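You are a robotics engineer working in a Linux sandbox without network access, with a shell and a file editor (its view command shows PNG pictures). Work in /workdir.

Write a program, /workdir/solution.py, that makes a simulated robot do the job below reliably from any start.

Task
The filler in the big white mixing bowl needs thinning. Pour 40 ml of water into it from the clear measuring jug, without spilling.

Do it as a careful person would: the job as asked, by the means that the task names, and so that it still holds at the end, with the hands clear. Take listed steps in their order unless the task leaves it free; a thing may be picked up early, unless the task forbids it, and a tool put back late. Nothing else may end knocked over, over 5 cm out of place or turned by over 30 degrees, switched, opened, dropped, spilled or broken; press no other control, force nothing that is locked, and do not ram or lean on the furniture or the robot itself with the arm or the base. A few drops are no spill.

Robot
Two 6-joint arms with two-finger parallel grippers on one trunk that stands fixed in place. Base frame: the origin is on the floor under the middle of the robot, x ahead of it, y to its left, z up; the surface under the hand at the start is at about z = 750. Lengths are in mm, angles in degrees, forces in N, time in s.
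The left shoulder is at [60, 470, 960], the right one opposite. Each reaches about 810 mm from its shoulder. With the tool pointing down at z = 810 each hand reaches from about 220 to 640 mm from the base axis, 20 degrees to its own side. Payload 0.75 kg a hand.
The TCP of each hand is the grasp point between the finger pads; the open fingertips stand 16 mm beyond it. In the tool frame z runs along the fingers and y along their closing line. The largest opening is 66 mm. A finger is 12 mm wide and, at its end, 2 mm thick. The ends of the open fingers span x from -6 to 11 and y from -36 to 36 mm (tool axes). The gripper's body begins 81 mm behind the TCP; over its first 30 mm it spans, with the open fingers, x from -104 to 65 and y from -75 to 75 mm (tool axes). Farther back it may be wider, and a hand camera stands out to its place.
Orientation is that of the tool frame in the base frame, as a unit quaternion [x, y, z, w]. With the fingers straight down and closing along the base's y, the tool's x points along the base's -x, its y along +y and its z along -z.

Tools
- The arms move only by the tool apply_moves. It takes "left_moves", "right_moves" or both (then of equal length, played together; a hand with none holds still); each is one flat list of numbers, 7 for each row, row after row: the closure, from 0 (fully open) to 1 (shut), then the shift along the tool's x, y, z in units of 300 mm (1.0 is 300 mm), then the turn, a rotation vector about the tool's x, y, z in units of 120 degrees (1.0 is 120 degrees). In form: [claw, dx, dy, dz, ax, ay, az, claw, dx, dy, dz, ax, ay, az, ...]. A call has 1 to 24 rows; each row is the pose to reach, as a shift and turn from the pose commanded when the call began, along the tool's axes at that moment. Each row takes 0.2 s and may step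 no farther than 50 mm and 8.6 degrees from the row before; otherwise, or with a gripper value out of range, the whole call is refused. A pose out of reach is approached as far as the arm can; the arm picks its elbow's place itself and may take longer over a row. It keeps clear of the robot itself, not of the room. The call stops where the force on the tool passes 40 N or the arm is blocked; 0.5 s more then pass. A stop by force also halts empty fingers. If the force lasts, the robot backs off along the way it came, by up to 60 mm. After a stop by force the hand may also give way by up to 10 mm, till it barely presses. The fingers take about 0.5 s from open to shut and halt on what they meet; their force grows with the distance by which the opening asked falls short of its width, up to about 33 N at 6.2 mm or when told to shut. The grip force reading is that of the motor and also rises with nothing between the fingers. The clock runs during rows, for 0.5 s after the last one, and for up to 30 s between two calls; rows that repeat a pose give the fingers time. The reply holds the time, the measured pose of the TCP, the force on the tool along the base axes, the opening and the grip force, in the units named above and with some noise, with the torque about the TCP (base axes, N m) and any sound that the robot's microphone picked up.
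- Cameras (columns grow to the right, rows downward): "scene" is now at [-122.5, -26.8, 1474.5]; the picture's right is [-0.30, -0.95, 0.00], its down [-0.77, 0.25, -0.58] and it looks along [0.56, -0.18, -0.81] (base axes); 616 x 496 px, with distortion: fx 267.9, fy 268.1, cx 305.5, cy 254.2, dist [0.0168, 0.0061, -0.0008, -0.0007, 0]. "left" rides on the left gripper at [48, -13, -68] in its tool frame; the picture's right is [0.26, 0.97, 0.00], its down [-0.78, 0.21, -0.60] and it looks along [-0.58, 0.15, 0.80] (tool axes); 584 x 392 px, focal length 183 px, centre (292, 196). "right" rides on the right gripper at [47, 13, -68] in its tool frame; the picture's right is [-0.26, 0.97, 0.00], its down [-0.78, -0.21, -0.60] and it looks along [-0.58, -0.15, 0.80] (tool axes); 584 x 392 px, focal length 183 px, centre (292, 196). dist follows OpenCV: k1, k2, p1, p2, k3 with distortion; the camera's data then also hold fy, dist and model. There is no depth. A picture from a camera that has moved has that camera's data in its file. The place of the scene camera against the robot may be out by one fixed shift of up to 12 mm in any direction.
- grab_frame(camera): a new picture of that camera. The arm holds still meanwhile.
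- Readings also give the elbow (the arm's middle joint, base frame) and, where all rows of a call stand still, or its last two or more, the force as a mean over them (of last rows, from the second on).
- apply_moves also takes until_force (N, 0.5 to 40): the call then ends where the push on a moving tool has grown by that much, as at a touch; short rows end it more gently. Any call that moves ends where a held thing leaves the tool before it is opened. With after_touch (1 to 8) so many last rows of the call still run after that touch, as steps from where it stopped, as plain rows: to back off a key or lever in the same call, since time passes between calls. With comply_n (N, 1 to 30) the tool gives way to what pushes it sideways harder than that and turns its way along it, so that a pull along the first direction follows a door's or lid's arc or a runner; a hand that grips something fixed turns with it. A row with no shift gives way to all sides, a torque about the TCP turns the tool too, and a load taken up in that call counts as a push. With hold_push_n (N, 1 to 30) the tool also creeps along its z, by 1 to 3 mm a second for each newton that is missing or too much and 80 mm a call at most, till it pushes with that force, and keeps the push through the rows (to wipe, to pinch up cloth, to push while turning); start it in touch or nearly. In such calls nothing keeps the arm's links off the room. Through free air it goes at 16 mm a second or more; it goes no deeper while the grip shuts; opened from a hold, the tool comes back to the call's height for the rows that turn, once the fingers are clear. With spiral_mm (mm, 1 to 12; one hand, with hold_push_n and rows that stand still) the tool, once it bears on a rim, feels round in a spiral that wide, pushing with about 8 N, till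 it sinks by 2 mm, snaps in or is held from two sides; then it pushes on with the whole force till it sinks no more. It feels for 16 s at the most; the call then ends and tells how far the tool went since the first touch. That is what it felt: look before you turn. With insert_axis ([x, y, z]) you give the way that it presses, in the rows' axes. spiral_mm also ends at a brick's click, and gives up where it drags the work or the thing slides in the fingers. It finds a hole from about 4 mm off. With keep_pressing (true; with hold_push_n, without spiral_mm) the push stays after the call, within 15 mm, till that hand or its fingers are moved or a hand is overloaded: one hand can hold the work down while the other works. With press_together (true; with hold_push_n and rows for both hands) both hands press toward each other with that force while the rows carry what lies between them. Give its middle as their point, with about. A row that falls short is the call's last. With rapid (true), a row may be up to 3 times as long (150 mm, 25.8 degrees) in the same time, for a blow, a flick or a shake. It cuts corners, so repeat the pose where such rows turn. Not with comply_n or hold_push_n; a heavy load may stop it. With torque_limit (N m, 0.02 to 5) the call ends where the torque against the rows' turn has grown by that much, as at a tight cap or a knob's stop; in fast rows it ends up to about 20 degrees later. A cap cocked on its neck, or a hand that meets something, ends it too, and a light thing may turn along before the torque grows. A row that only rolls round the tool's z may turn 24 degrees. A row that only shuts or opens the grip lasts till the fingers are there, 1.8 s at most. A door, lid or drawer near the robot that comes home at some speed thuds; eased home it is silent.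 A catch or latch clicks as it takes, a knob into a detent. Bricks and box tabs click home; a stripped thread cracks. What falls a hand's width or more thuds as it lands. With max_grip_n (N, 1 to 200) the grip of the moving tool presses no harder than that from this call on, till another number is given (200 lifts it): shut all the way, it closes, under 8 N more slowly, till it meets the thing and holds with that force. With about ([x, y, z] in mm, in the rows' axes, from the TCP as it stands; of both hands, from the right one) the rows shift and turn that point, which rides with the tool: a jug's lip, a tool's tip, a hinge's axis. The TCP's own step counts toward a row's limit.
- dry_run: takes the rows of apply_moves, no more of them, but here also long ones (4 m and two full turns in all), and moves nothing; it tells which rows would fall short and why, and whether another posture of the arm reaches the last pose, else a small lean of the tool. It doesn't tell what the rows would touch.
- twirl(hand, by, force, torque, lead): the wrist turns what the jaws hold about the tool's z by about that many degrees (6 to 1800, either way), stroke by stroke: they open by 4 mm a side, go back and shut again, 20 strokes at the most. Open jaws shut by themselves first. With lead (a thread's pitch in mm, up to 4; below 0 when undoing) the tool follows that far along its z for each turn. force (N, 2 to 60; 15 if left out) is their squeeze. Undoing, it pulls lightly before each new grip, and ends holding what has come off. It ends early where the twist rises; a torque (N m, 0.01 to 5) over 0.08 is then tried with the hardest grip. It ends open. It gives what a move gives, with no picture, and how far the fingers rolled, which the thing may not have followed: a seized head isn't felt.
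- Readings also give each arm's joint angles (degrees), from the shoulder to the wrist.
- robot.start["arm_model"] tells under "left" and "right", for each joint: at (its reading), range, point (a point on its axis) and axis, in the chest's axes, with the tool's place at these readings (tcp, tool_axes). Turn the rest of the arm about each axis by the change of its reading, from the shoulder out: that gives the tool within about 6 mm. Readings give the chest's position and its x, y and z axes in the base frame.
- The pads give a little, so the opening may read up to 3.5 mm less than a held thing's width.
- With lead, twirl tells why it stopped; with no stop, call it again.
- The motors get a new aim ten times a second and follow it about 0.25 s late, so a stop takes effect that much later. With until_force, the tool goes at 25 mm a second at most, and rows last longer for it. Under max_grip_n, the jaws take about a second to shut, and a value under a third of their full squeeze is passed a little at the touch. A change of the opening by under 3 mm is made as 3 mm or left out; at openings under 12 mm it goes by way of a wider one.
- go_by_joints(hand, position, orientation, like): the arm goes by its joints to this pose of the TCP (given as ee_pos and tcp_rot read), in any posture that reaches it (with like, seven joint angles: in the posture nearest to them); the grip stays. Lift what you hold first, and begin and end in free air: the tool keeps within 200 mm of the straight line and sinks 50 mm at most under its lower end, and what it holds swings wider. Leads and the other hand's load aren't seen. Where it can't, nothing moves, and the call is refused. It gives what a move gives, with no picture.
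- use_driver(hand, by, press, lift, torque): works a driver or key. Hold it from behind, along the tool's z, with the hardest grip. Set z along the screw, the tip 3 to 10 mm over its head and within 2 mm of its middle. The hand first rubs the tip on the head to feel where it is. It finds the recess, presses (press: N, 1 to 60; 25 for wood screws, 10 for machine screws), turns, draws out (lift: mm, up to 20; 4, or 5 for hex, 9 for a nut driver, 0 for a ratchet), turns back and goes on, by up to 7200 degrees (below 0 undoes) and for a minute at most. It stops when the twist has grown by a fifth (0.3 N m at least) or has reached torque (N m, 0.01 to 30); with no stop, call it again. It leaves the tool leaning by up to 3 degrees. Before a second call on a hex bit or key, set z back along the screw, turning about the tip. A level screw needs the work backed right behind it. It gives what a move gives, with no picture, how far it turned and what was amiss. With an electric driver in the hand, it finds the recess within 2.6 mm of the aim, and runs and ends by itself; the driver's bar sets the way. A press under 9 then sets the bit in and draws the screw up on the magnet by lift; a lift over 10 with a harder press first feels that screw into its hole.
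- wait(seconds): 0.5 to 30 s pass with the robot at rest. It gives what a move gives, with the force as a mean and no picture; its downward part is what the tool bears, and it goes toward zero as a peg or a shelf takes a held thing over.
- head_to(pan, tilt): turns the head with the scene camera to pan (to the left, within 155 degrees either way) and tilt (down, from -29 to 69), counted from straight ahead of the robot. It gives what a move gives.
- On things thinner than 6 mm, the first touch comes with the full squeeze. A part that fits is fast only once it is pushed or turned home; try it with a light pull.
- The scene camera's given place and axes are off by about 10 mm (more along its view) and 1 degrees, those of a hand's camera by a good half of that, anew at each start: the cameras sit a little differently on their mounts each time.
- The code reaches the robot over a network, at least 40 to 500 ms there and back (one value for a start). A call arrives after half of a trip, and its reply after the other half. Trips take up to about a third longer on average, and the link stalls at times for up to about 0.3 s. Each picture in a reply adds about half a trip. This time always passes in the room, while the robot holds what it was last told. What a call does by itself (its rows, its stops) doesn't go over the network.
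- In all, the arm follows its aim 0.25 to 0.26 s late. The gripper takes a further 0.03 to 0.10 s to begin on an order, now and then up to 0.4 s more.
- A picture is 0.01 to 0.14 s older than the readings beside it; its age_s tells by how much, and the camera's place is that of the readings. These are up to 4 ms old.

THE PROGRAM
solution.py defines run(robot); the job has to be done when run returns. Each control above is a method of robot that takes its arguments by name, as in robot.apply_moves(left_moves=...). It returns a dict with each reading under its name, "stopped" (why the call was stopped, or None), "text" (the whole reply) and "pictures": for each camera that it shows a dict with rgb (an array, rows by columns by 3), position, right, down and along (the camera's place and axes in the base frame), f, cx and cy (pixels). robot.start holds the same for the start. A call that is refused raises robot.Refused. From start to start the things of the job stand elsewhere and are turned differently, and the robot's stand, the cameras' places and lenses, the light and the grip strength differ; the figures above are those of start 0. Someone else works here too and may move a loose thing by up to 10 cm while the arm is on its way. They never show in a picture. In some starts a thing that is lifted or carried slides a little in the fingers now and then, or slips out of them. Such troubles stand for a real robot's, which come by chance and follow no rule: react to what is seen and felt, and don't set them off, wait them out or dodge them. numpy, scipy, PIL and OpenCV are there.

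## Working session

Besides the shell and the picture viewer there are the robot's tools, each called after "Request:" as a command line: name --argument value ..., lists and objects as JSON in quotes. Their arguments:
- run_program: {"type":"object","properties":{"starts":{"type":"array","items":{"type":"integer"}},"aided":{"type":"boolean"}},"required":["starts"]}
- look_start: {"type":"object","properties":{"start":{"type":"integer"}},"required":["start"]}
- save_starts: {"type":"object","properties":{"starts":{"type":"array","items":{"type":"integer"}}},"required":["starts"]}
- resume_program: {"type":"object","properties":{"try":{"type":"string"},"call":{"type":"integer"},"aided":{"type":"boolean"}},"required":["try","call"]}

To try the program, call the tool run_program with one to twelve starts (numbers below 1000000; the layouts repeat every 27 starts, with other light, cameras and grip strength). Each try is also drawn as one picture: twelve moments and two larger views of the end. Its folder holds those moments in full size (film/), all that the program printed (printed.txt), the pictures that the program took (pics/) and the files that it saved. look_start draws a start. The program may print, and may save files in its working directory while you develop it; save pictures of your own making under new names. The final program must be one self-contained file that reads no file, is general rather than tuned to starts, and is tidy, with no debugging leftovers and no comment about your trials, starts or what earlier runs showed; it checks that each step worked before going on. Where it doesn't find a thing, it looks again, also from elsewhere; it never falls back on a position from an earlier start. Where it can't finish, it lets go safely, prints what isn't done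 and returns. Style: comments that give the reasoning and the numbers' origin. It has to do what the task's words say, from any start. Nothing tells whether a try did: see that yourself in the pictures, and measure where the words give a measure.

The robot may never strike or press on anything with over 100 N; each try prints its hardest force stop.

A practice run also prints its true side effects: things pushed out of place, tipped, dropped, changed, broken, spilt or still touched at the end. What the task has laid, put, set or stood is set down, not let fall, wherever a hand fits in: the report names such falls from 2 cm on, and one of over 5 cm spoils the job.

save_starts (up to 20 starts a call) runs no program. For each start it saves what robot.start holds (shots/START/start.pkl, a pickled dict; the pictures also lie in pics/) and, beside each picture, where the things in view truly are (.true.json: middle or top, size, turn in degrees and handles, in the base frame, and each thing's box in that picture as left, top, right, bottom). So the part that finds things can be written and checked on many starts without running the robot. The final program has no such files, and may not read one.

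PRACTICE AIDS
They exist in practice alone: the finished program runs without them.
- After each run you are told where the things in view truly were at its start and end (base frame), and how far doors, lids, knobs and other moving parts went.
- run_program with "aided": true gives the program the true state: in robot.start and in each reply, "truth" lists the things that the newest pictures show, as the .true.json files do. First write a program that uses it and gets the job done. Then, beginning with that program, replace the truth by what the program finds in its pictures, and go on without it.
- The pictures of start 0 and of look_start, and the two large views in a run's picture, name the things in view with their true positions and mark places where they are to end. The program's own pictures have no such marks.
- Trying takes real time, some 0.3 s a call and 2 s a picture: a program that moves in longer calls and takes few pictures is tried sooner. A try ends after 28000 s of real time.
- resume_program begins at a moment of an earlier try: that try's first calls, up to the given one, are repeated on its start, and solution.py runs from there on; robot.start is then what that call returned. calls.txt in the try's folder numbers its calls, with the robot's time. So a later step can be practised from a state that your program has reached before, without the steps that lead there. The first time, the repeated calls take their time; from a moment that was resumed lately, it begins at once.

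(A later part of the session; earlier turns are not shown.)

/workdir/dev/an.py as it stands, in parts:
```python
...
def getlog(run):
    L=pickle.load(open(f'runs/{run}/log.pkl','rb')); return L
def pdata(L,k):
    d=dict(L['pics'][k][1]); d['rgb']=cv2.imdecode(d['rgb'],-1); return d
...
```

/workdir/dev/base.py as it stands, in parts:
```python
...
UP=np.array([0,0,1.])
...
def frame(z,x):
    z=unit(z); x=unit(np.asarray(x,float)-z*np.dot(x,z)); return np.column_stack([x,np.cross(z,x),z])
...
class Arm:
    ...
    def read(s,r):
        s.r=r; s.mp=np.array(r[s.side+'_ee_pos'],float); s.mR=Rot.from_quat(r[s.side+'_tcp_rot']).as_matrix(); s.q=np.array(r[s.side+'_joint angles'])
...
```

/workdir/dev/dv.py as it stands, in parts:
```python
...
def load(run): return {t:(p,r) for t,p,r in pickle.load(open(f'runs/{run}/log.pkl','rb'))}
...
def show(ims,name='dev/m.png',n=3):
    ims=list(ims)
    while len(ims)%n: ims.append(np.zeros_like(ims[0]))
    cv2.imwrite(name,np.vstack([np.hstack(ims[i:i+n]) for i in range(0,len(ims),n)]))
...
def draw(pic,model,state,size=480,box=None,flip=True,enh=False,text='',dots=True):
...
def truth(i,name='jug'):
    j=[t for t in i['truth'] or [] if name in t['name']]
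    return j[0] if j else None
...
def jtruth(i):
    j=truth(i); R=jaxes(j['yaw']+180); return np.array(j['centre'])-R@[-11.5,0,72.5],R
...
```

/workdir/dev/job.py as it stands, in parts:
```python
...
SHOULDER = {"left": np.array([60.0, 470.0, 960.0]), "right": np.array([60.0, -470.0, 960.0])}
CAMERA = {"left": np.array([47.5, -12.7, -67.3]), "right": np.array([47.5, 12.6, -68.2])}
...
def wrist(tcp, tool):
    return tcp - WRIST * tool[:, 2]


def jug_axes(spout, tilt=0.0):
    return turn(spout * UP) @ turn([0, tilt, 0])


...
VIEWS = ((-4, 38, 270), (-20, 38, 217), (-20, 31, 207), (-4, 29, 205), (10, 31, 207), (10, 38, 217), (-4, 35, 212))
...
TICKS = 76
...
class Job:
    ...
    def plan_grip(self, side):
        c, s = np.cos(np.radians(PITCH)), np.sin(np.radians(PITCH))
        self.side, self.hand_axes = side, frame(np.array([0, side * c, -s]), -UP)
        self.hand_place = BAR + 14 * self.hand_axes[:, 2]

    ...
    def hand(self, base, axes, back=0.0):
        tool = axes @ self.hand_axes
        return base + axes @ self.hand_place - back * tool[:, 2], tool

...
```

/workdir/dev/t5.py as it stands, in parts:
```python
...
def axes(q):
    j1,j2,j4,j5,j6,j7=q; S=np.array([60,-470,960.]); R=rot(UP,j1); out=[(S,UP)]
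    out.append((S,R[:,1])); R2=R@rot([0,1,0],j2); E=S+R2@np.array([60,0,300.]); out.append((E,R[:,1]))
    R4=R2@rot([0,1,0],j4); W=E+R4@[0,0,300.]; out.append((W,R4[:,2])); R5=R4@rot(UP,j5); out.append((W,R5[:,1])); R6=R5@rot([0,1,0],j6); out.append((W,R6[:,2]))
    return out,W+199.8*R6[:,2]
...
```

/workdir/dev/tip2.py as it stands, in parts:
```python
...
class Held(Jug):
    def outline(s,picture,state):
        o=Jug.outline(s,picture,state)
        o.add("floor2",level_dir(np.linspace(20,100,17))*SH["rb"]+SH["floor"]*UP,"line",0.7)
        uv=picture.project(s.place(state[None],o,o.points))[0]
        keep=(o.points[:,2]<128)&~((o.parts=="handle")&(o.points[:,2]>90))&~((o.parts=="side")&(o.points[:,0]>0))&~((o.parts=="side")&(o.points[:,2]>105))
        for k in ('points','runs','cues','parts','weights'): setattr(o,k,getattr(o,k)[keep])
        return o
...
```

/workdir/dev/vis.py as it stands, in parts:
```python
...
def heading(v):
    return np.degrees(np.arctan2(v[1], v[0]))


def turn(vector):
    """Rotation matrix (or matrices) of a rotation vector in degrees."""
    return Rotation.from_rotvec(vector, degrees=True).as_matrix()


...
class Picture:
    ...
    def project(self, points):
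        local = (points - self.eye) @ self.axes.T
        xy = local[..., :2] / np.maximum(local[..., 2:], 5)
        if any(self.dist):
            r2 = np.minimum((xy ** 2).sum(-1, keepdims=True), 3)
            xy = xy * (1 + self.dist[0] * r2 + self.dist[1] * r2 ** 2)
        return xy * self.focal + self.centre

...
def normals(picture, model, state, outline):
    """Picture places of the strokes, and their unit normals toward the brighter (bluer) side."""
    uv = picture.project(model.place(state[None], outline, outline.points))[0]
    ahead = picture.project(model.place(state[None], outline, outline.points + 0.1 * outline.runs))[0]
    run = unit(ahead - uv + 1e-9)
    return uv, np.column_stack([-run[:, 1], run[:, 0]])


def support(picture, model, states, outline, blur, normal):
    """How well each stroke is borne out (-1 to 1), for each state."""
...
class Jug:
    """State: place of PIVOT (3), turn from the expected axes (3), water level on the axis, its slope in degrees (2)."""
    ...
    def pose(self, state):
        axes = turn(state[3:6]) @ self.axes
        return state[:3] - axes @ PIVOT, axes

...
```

View /workdir/dev/m.png

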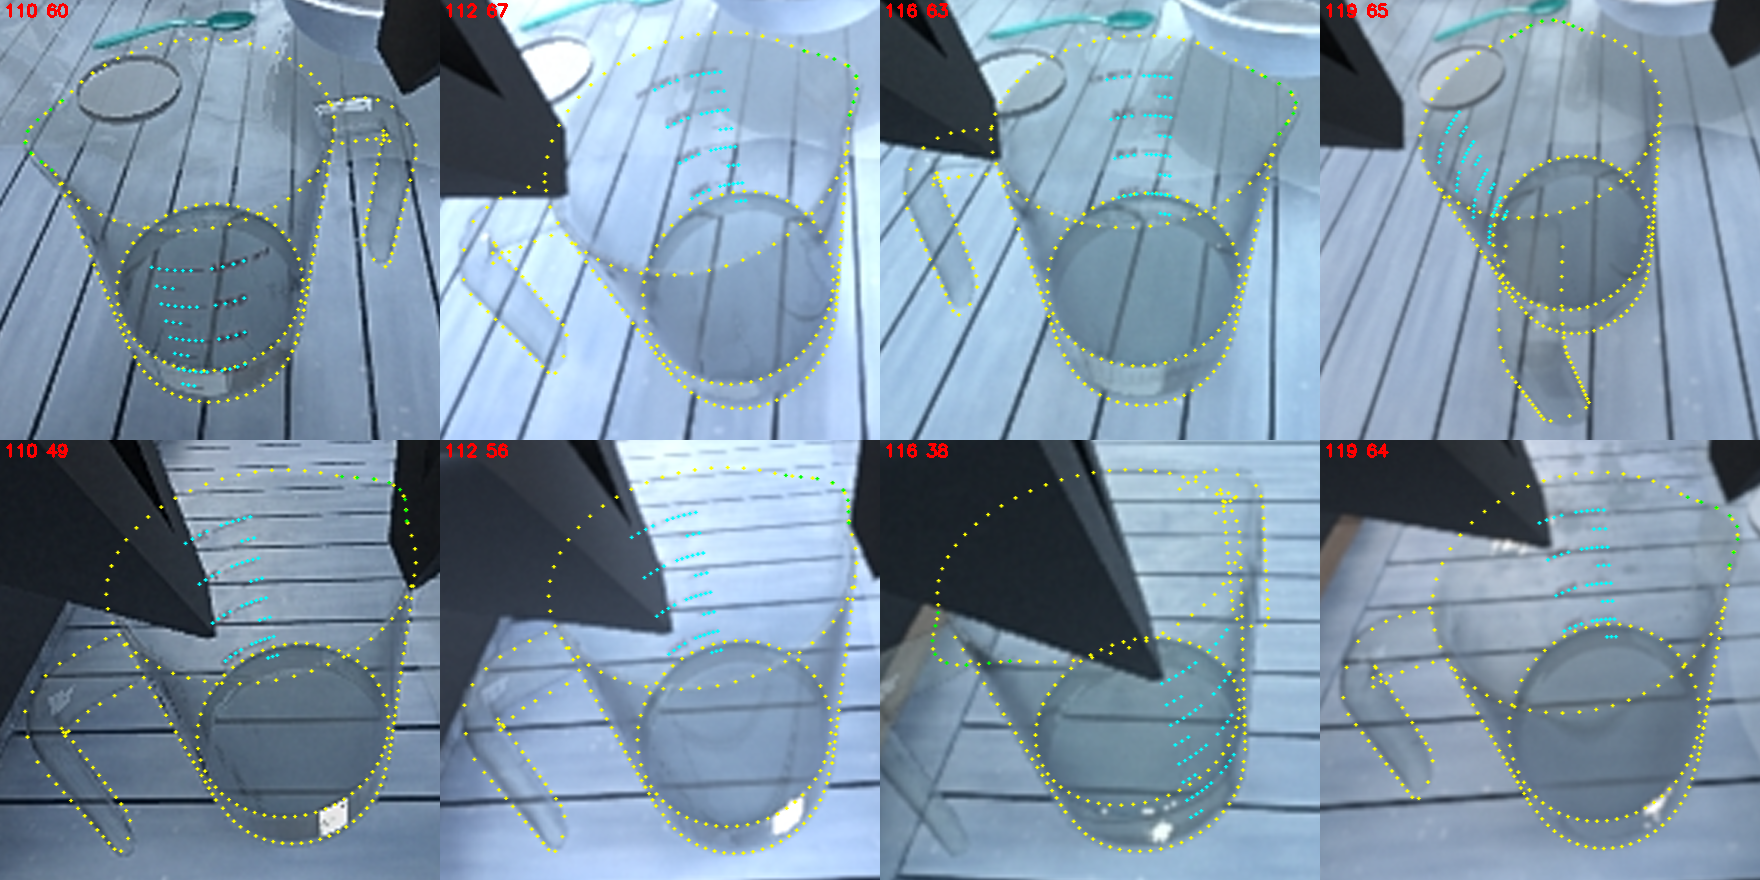

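```bash
cd /workdir; cat > dev/ov.py <<'E'
exec(open('dev/an.py').read())
import os
def overviews():
    out=[]
    for r in sorted(glob.glob('runs/01[1-9]_*')):
        try: L=getlog(r[5:])
        except Exception: continue
        if not isinstance(L,dict) or 'fits' not in L: continue
        for f in L['fits']:
            if f['where']=='overview' and f['kind']=='Jug' and len(f['model']['looks'])==6:
                i=L['pics'][f['pic']][2]
                if not truth(i) or truth(i)['tilt']: continue
                out.append(dict(name=f"{r[5:8]}_{r[14:]}:{f['pic']}",f=f,data=pdata(L,f['pic']),true=jtruth(i),w=i['right_gripper_width']))
    return out
if __name__=='__main__':
    O=overviews(); pickle.dump(O,open('dev/ov.pkl','wb')); print(len(O),sum(o['w']>60 for o in O))
E
python dev/ov.py; cat > /tmp/a.py <<'E'
exec(open('dev/an.py').read())
O=pickle.load(open('dev/ov.pkl','rb'))
parts=[("handle","dark",1),("handle","line",1),("spout","line",1),("ticks","red",1),("figures","red",1),("handle","tint",1)]
out=[]
for o in O:
    f=o['f']; pic=Picture(o['data']); pic.eye,pic.axes=f['eye'],f['cam']; m=object.__new__(Jug); vars(m).update(f['model']); base,axes=m.pose(f['state'])
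    T={}
    for blur in (0.7,1.3,2):
      rows=[]
      for a in range(0,360,3):
        j=Jug(pic,base,axes@jug_axes(a),30,np.ones(9),parts); ol=j.outline(pic,j.expected); s=support(pic,j,j.expected[None],ol,blur,normals(pic,j,j.expected,ol)[1])[0]
        rows.append([s[(ol.parts==p)&(ol.cues==c)].sum() for p,c,w in parts])
      T[blur]=np.array(rows)
    out.append((o['name'],o['w'],f['merit'],(heading(o['true'][1][:,0])-heading(axes[:,0]))%360,T,base-o['true'][0]))
pickle.dump(out,open('/tmp/ovs.pkl','wb'))
E
time python /tmp/a.py; cat > /tmp/b.py <<'E'
import pickle,numpy as np
out=pickle.load(open('/tmp/ovs.pkl','rb')); A=np.arange(0,360,3)
def marg(w,blur):
    r=[]
    for n,wd,m,t,T,e in out:
        s=T[blur]@w; d=np.abs((A-t+180)%360-180); r.append(s[d<12].max()-s[d>25].max())
    return np.array(r)
op=np.array([o[1]>60 for o in out])
for w in ([1,0,1,.5,1,0],[1,1,1,.5,1,0],[1,.5,0,1,1,0],[1,0,0,1,2,0],[1,.5,1,1,2,0],[1,.5,1,2,3,0],[1,.5,1,1,2,.5]):
    for b in (0.7,1.3,2):
        r=marg(np.array(w),b); print(w,b,np.sort(r[op])[:8].round(1),np.median(r[op]).round(1),'| half',(r[~op]>0).sum(),(~op).sum())
r=marg(np.array([1,0,1,.5,1,0]),1.3); print([(o[0],round(o[2]),round(x,1)) for o,x in zip(out,r) if o[1]>60 and x<2.5])
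E
python /tmp/b.py
```

```text
62 47
[1, 0, 1, 0.5, 1, 0] 0.7 [1.2 1.5 1.9 2.3 3.2 3.3 3.4 3.5] 5.7 | half 7 15
[1, 0, 1, 0.5, 1, 0] 1.3 [0.  1.5 1.5 2.2 2.2 2.7 2.9 3.3] 5.6 | half 7 15
[1, 0, 1, 0.5, 1, 0] 2 [-2.   0.5  0.7  0.9  1.4  2.3  2.5  3.5] 5.3 | half 8 15
[1, 1, 1, 0.5, 1, 0] 0.7 [1.3 2.3 3.2 3.4 3.7 4.  4.1 4.8] 8.4 | half 9 15
[1, 1, 1, 0.5, 1, 0] 1.3 [0.4 1.7 1.9 2.3 3.5 3.6 4.  4.3] 7.4 | half 9 15
[1, 1, 1, 0.5, 1, 0] 2 [-1.3 -0.9  0.2  0.8  1.4  1.8  1.9  2.3] 6.8 | half 10 15
[1, 0.5, 0, 1, 1, 0] 0.7 [0.4 1.1 3.1 3.1 3.2 3.5 3.6 4.5] 6.8 | half 10 15
[1, 0.5, 0, 1, 1, 0] 1.3 [-0.9  1.9  2.3  2.5  3.2  3.7  3.9  3.9] 6.2 | half 10 15
[1, 0.5, 0, 1, 1, 0] 2 [-3.1  0.5  1.3  2.   2.7  2.7  2.8  2.9] 5.5 | half 9 15
[1, 0, 0, 1, 2, 0] 0.7 [0.4 3.  3.3 3.6 3.6 3.7 3.9 3.9] 8.2 | half 8 15
[1, 0, 0, 1, 2, 0] 1.3 [-1.1  2.1  3.4  3.4  3.6  3.7  3.8  4. ] 7.4 | half 8 15
[1, 0, 0, 1, 2, 0] 2 [-3.4  0.4  2.8  3.1  3.3  3.6  3.7  3.7] 7.5 | half 7 15
[1, 0.5, 1, 1, 2, 0] 0.7 [1.2 3.4 4.7 5.9 6.  6.2 6.4 6.4] 10.4 | half 10 15
[1, 0.5, 1, 1, 2, 0] 1.3 [0.  4.2 4.6 4.7 5.3 5.7 6.3 6.6] 8.9 | half 10 15
[1, 0.5, 1, 1, 2, 0] 2 [-1.8  2.5  3.4  4.4  4.4  5.8  6.   6.1] 8.9 | half 12 15
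[1, 0.5, 1, 2, 3, 0] 0.7 [0.7 4.4 6.5 6.7 6.8 7.  7.2 7.6] 12.5 | half 11 15
[1, 0.5, 1, 2, 3, 0] 1.3 [-0.4  5.6  5.9  6.3  6.5  7.   7.3  7.4] 11.3 | half 10 15
[1, 0.5, 1, 2, 3, 0] 2 [-2.3  5.2  5.2  5.5  5.9  6.9  7.1  7.2] 11.3 | half 12 15
[1, 0.5, 1, 1, 2, 0.5] 0.7 [0.5 4.  4.7 4.8 5.1 5.3 5.3 5.8] 9.3 | half 11 15
[1, 0.5, 1, 1, 2, 0.5] 1.3 [-0.5  3.4  3.9  4.   4.6  4.9  5.2  5.3] 8.8 | half 12 15
[1, 0.5, 1, 1, 2, 0.5] 2 [-2.4  1.5  1.7  2.5  3.4  3.5  3.6  3.7] 8.5 | half 12 15
[('018_13:25', 40, np.float64(2.2)), ('018_13:40', 41, np.float64(1.5)), ('018_35:27', 43, np.float64(1.5)), ('018_35:39', 43, np.float64(2.2)), ('019_122:1', 43, np.float64(0.0))]
real	0m44.609s
user	0m44.336s
sys	0m0.240s
```

```bash
cd /workdir; cat >> /tmp/b.py <<'E'
print()
w=np.array([1,.5,1,1,2,0])
for n,wd,m,t,T,e in out:
    s=T[0.7]@w; b=A[s.argmax()]; d=np.abs((A-b+180)%360-180); mg=s.max()-s[d>25].max(); err=(b-t+180)%360-180
    if mg<6 or abs(err)>8 or m<42: print(n,round(wd),round(m),'margin %.1f top %.1f err %.0f'%(mg,s.max(),err),e.round())
E
python /tmp/b.py | tail -n +23; cat > /tmp/a.py <<'E'
exec(open('dev/an.py').read())
O=pickle.load(open('dev/ov.pkl','rb')); ims=[]
for o in O:
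    if o['name'] in('018_13:25','018_35:27','019_122:1','018_13:40'):
        f=o['f']; pic=Picture(o['data']); pic.eye,pic.axes=f['eye'],f['cam']; m=object.__new__(Jug); vars(m).update(f['model']); ims.append(draw(pic,m,f['state'],size=440,text=o['name'],box=(*pic.project(f['state'][:3]),110)))
show(ims,n=4)
E
python /tmp/a.py
```

```text
018_13:25 65 40 margin 3.4 top 11.0 err 2 [11. 12. 14.]
018_13:40 66 41 margin 8.4 top 14.6 err 1 [11. 11. 16.]
018_21:1 66 41 margin 13.9 top 18.3 err 0 [  1. -13.   2.]
018_35:13 66 41 margin 7.1 top 13.0 err -6 [-22.   2.   2.]
018_35:27 66 43 margin 4.7 top 13.0 err -4 [-23.   3.   1.]
018_35:39 66 43 margin 5.9 top 12.9 err -5 [-23.   4.  -0.]
019_110:33 30 42 margin 1.4 top 6.8 err -3 [-3.  5.  9.]
019_112:29 30 49 margin 3.0 top 8.6 err 2 [  2. -14.  -2.]
019_116:9 30 33 margin 0.5 top 5.2 err -171 [-6. 33. 12.]
019_119:79 30 50 margin 4.8 top 14.5 err 3 [ -3. -18.  -3.]
019_121:6 30 42 margin 1.5 top 4.2 err -172 [13. -5. -6.]
019_122:1 66 43 margin 1.2 top 10.3 err -0 [ 2. 15.  9.]
019_122:6 30 40 margin 1.5 top 4.5 err -89 [9. 3. 5.]
019_123:8 30 32 margin 2.3 top 6.1 err -169 [-5. 18. 12.]
019_125:8 30 41 margin 5.6 top 9.5 err 1 [-8. -4.  9.]
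019_127:8 30 35 margin 1.0 top 7.0 err -165 [ 6. 24. 15.]
019_134:7 30 36 margin 8.5 top 12.9 err 2 [ 1. -3.  4.]
```

View /workdir/dev/m.png

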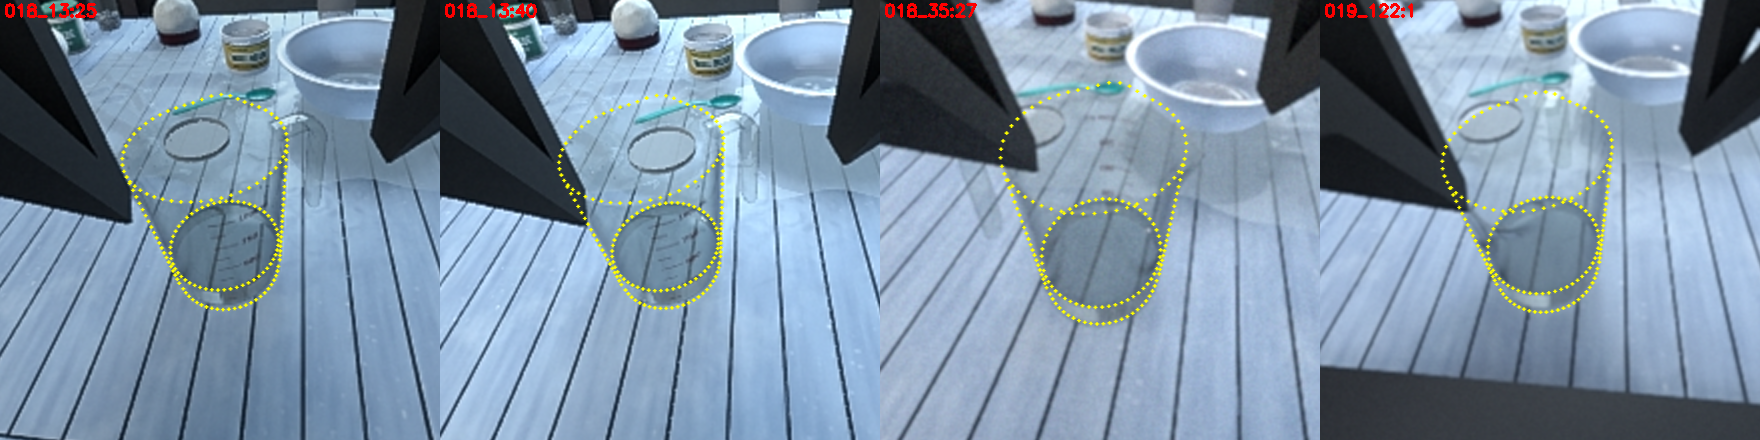

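```bash
cd /workdir; sed -n 1,101p dev/base.py | grep -n "def ik" -A32; python - <<'E'
import pickle
s=pickle.load(open('shots/0/start.pkl','rb')); print([(j['range']) for j in s['arm_model']['right']['joints']] if 'joints' in s['arm_model']['right'] else s['arm_model']['right'])
E
```

```text
37:def ik(side,p,R):
38-    """both wrist solutions (j1,j2,j4,j5,j6,j7), or [] if out of reach"""
39-    sg=1 if side=='right' else -1
40-    w=p-199.8*R[:,2]-np.array([60,-470*sg,960.])
41-    h=np.degrees(np.arctan2(w[1],w[0])); r=np.hypot(w[0],w[1]); D=np.hypot(r,w[2]); a,b=305.9,300.
42-    c=(D*D-a*a-b*b)/(2*a*b)
43-    if c>=1: return []
44-    e=np.arccos(c); up=np.arctan2(r,w[2])-np.arctan2(b*np.sin(e),a+b*np.cos(e))
45-    j2=np.degrees(up)-11.31; j4=np.degrees(e)+11.31
46-    F=rot(UP,h)@rot([0,1,0],j2+j4)      # forearm frame, z along forearm
47-    M=F.T@R
48-    out=[]
49-    j5,j6,j7=Rot.from_matrix(M).as_euler('ZYZ',degrees=True)
50-    wrap=lambda x:(x+180)%360-180
51-    for q in ((j5,j6,j7),(wrap(j5+180),-j6,wrap(j7+180))):
52-        out.append(np.array([h*sg,j2,j4,q[0]*sg,q[1],q[2]*sg]))
53-    return out
54-LIM=np.array([[-175,175],[-104,70],[2,178],[-175,175],[-105,126],[-175,175.]])
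55-def jugR(spout_heading,tilt=0): return rot(UP,spout_heading)@rot([0,1,0],tilt)
56-def heading(v): return np.degrees(np.arctan2(v[1],v[0]))
57-CAM={'left':np.array([48,-13,-68.]),'right':np.array([47,13,-68.])}
58-def look_pose(side,eye,target,off=14,xdir=-UP):
59-    """tool pose with the camera at eye, target 'off' degrees from tool z toward -x"""
60-    F=frame(np.asarray(target,float)-eye,xdir); R=F@rot([0,1,0],off)
61-    return np.asarray(eye,float)-R@CAM[side],R
62-class Log:
63-    def __init__(s,robot): s.robot=robot; s.items=[]
64-    def snap(s,cam,tag,arm=None):
65-        r=s.robot.grab_frame(camera=cam)
66-        info={'truth':r.get('truth')}
67-        if arm is not None: info.update({k:v for k,v in arm.r.items() if k not in('pictures','truth')}); info['cmd']=(arm.p,arm.R)
68-        s.items.append((tag,dict(r['pictures'][cam]),info)); pickle.dump(s.items,open('log.pkl','wb'))
69-        j=[t for t in r.get('truth') or [] if 'jug' in t['name']]
{'at': [25.0, 8.02, 0.0, 84.79, -0.06, 87.73, 24.86], 'range': [[-175.0, 175.0], [-104.0, 70.0], [0.0, 0.0], [2.0, 178.0], [-175.0, 175.0], [-105.0, 126.0], [-175.0, 175.0]], 'point': [[60.0, -470.0, -48.1], [60.0, -470.0, 0.0], [60.0, -470.0, 0.0], [151.4, -427.4, 288.8], [332.4, -343.0, 279.0], [422.9, -300.8, 274.1], [422.1, -301.3, 169.4]], 'axis': [[0.0, 0.0, 1.0], [-0.4226, 0.9063, 0.0], [0.0, 0.0, 0.0], [-0.4226, 0.9063, 0.0], [0.9052, 0.4221, -0.0489], [-0.4226, 0.9063, -0.0011], [-0.008, -0.0049, -1.0]], 'slides': [False, False, False, False, False, False, False], 'tcp': [421.4, -301.8, 74.4], 'tool_axes': [[-1.0, -0.0017, 0.0072], [-0.0017, 1.0, -0.0049], [-0.0072, -0.0049, -1.0]]}
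```

```bash
cd /workdir; cat > /tmp/a.py <<'E'
exec(open('dev/an.py').read())
B={}; exec(open('dev/base.py').read(),B)
j=object.__new__(Job); j.plan_grip(1)
for place in ((300,-190),(300,0),(330,-100),(400,-180),(400,-20),(380,80),(450,-100)):
    out=''
    for sp in (-20,0,20,35,50,65):
        base=np.r_[place,750.]; P,R=j.hand(base,jug_axes(sp)); q=B['ik']('right',P,R); d=np.linalg.norm(wrist(P,R)-SHOULDER['right'])
        ds=[];ok=True
        for aside,el,dist in VIEWS:
            away=turn((sp+TICKS+aside)*UP)@turn([0,-el,0])[:,0]; T=turn(-32*UP)@frame(-away,-UP)@turn([0,17,0]); p=base+33*UP+dist*away-T@CAMERA['left']
            ds.append(np.linalg.norm(wrist(p,T)-SHOULDER['left'])); ok&=bool(B['ik']('left',p,T))
        out+=f" |{sp}: {d:.0f} "+(f"j5 {q[0][3]:.0f} j6 {q[0][4]:.0f} j7 {q[0][5]:.0f}" if q else 'none')+f" L{max(ds):.0f}{'' if ok else '!'}"
    print(place,out)
E
python /tmp/a.py
```

```text
(300, -190)  |-20: 186 j5 168 j6 52 j7 -178 L717! |0: 187 j5 123 j6 56 j7 -170 L643! |20: 229 j5 86 j6 62 j7 -162 L580 |35: 274 j5 65 j6 69 j7 -158 L543 |50: 323 j5 50 j6 78 j7 -156 L525 |65: 371 j5 38 j6 88 j7 -157 L553
(300, 0)  |-20: 361 j5 -172 j6 29 j7 175 L579 |0: 340 j5 140 j6 36 j7 -159 L506 |20: 352 j5 103 j6 49 j7 -145 L438 |35: 382 j5 82 j6 60 j7 -139 L393 |50: 423 j5 67 j6 73 j7 -137 L360 |65: 471 j5 55 j6 87 j7 -137 L370
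(330, -100)  |-20: 279 j5 171 j6 40 j7 -176 L669! |0: 272 j5 128 j6 47 j7 -161 L594 |20: 301 j5 93 j6 57 j7 -151 L528 |35: 340 j5 73 j6 67 j7 -147 L486 |50: 387 j5 58 j6 78 j7 -146 L456 |65: 436 j5 46 j6 90 j7 -146 L472
(400, -180)  |-20: 259 j5 143 j6 45 j7 -167 L775! |0: 277 j5 104 j6 54 j7 -156 L700! |20: 325 j5 75 j6 66 j7 -149 L633! |35: 372 j5 59 j6 77 j7 -147 L591 |50: 421 j5 47 j6 88 j7 -147 L560 |65: 469 j5 37 j6 100 j7 -150 L567
(400, -20)  |-20: 382 j5 159 j6 28 j7 -166 L670! |0: 378 j5 116 j6 40 j7 -144 L598 |20: 406 j5 87 j6 56 j7 -135 L526 |35: 443 j5 71 j6 69 j7 -132 L479 |50: 489 j5 59 j6 84 j7 -131 L441 |65: 538 j5 50 j6 100 j7 -131 L422
(380, 80)  |-20: 463 j5 172 j6 15 j7 -174 L599 |0: 448 j5 116 j6 30 j7 -134 L531 |20: 464 j5 88 j6 49 j7 -124 L457 |35: 495 j5 73 j6 64 j7 -121 L408 |50: 536 j5 63 j6 81 j7 -119 L365 |65: 584 j5 56 j6 100 j7 -116 L334
(450, -100)  |-20: 350 j5 140 j6 35 j7 -158 L758! |0: 361 j5 103 j6 48 j7 -143 L685! |20: 403 j5 77 j6 64 j7 -137 L614! |35: 446 j5 63 j6 77 j7 -135 L568 |50: 495 j5 52 j6 92 j7 -135 L531 |65: 544 j5 44 j6 107 j7 -137 L514
```

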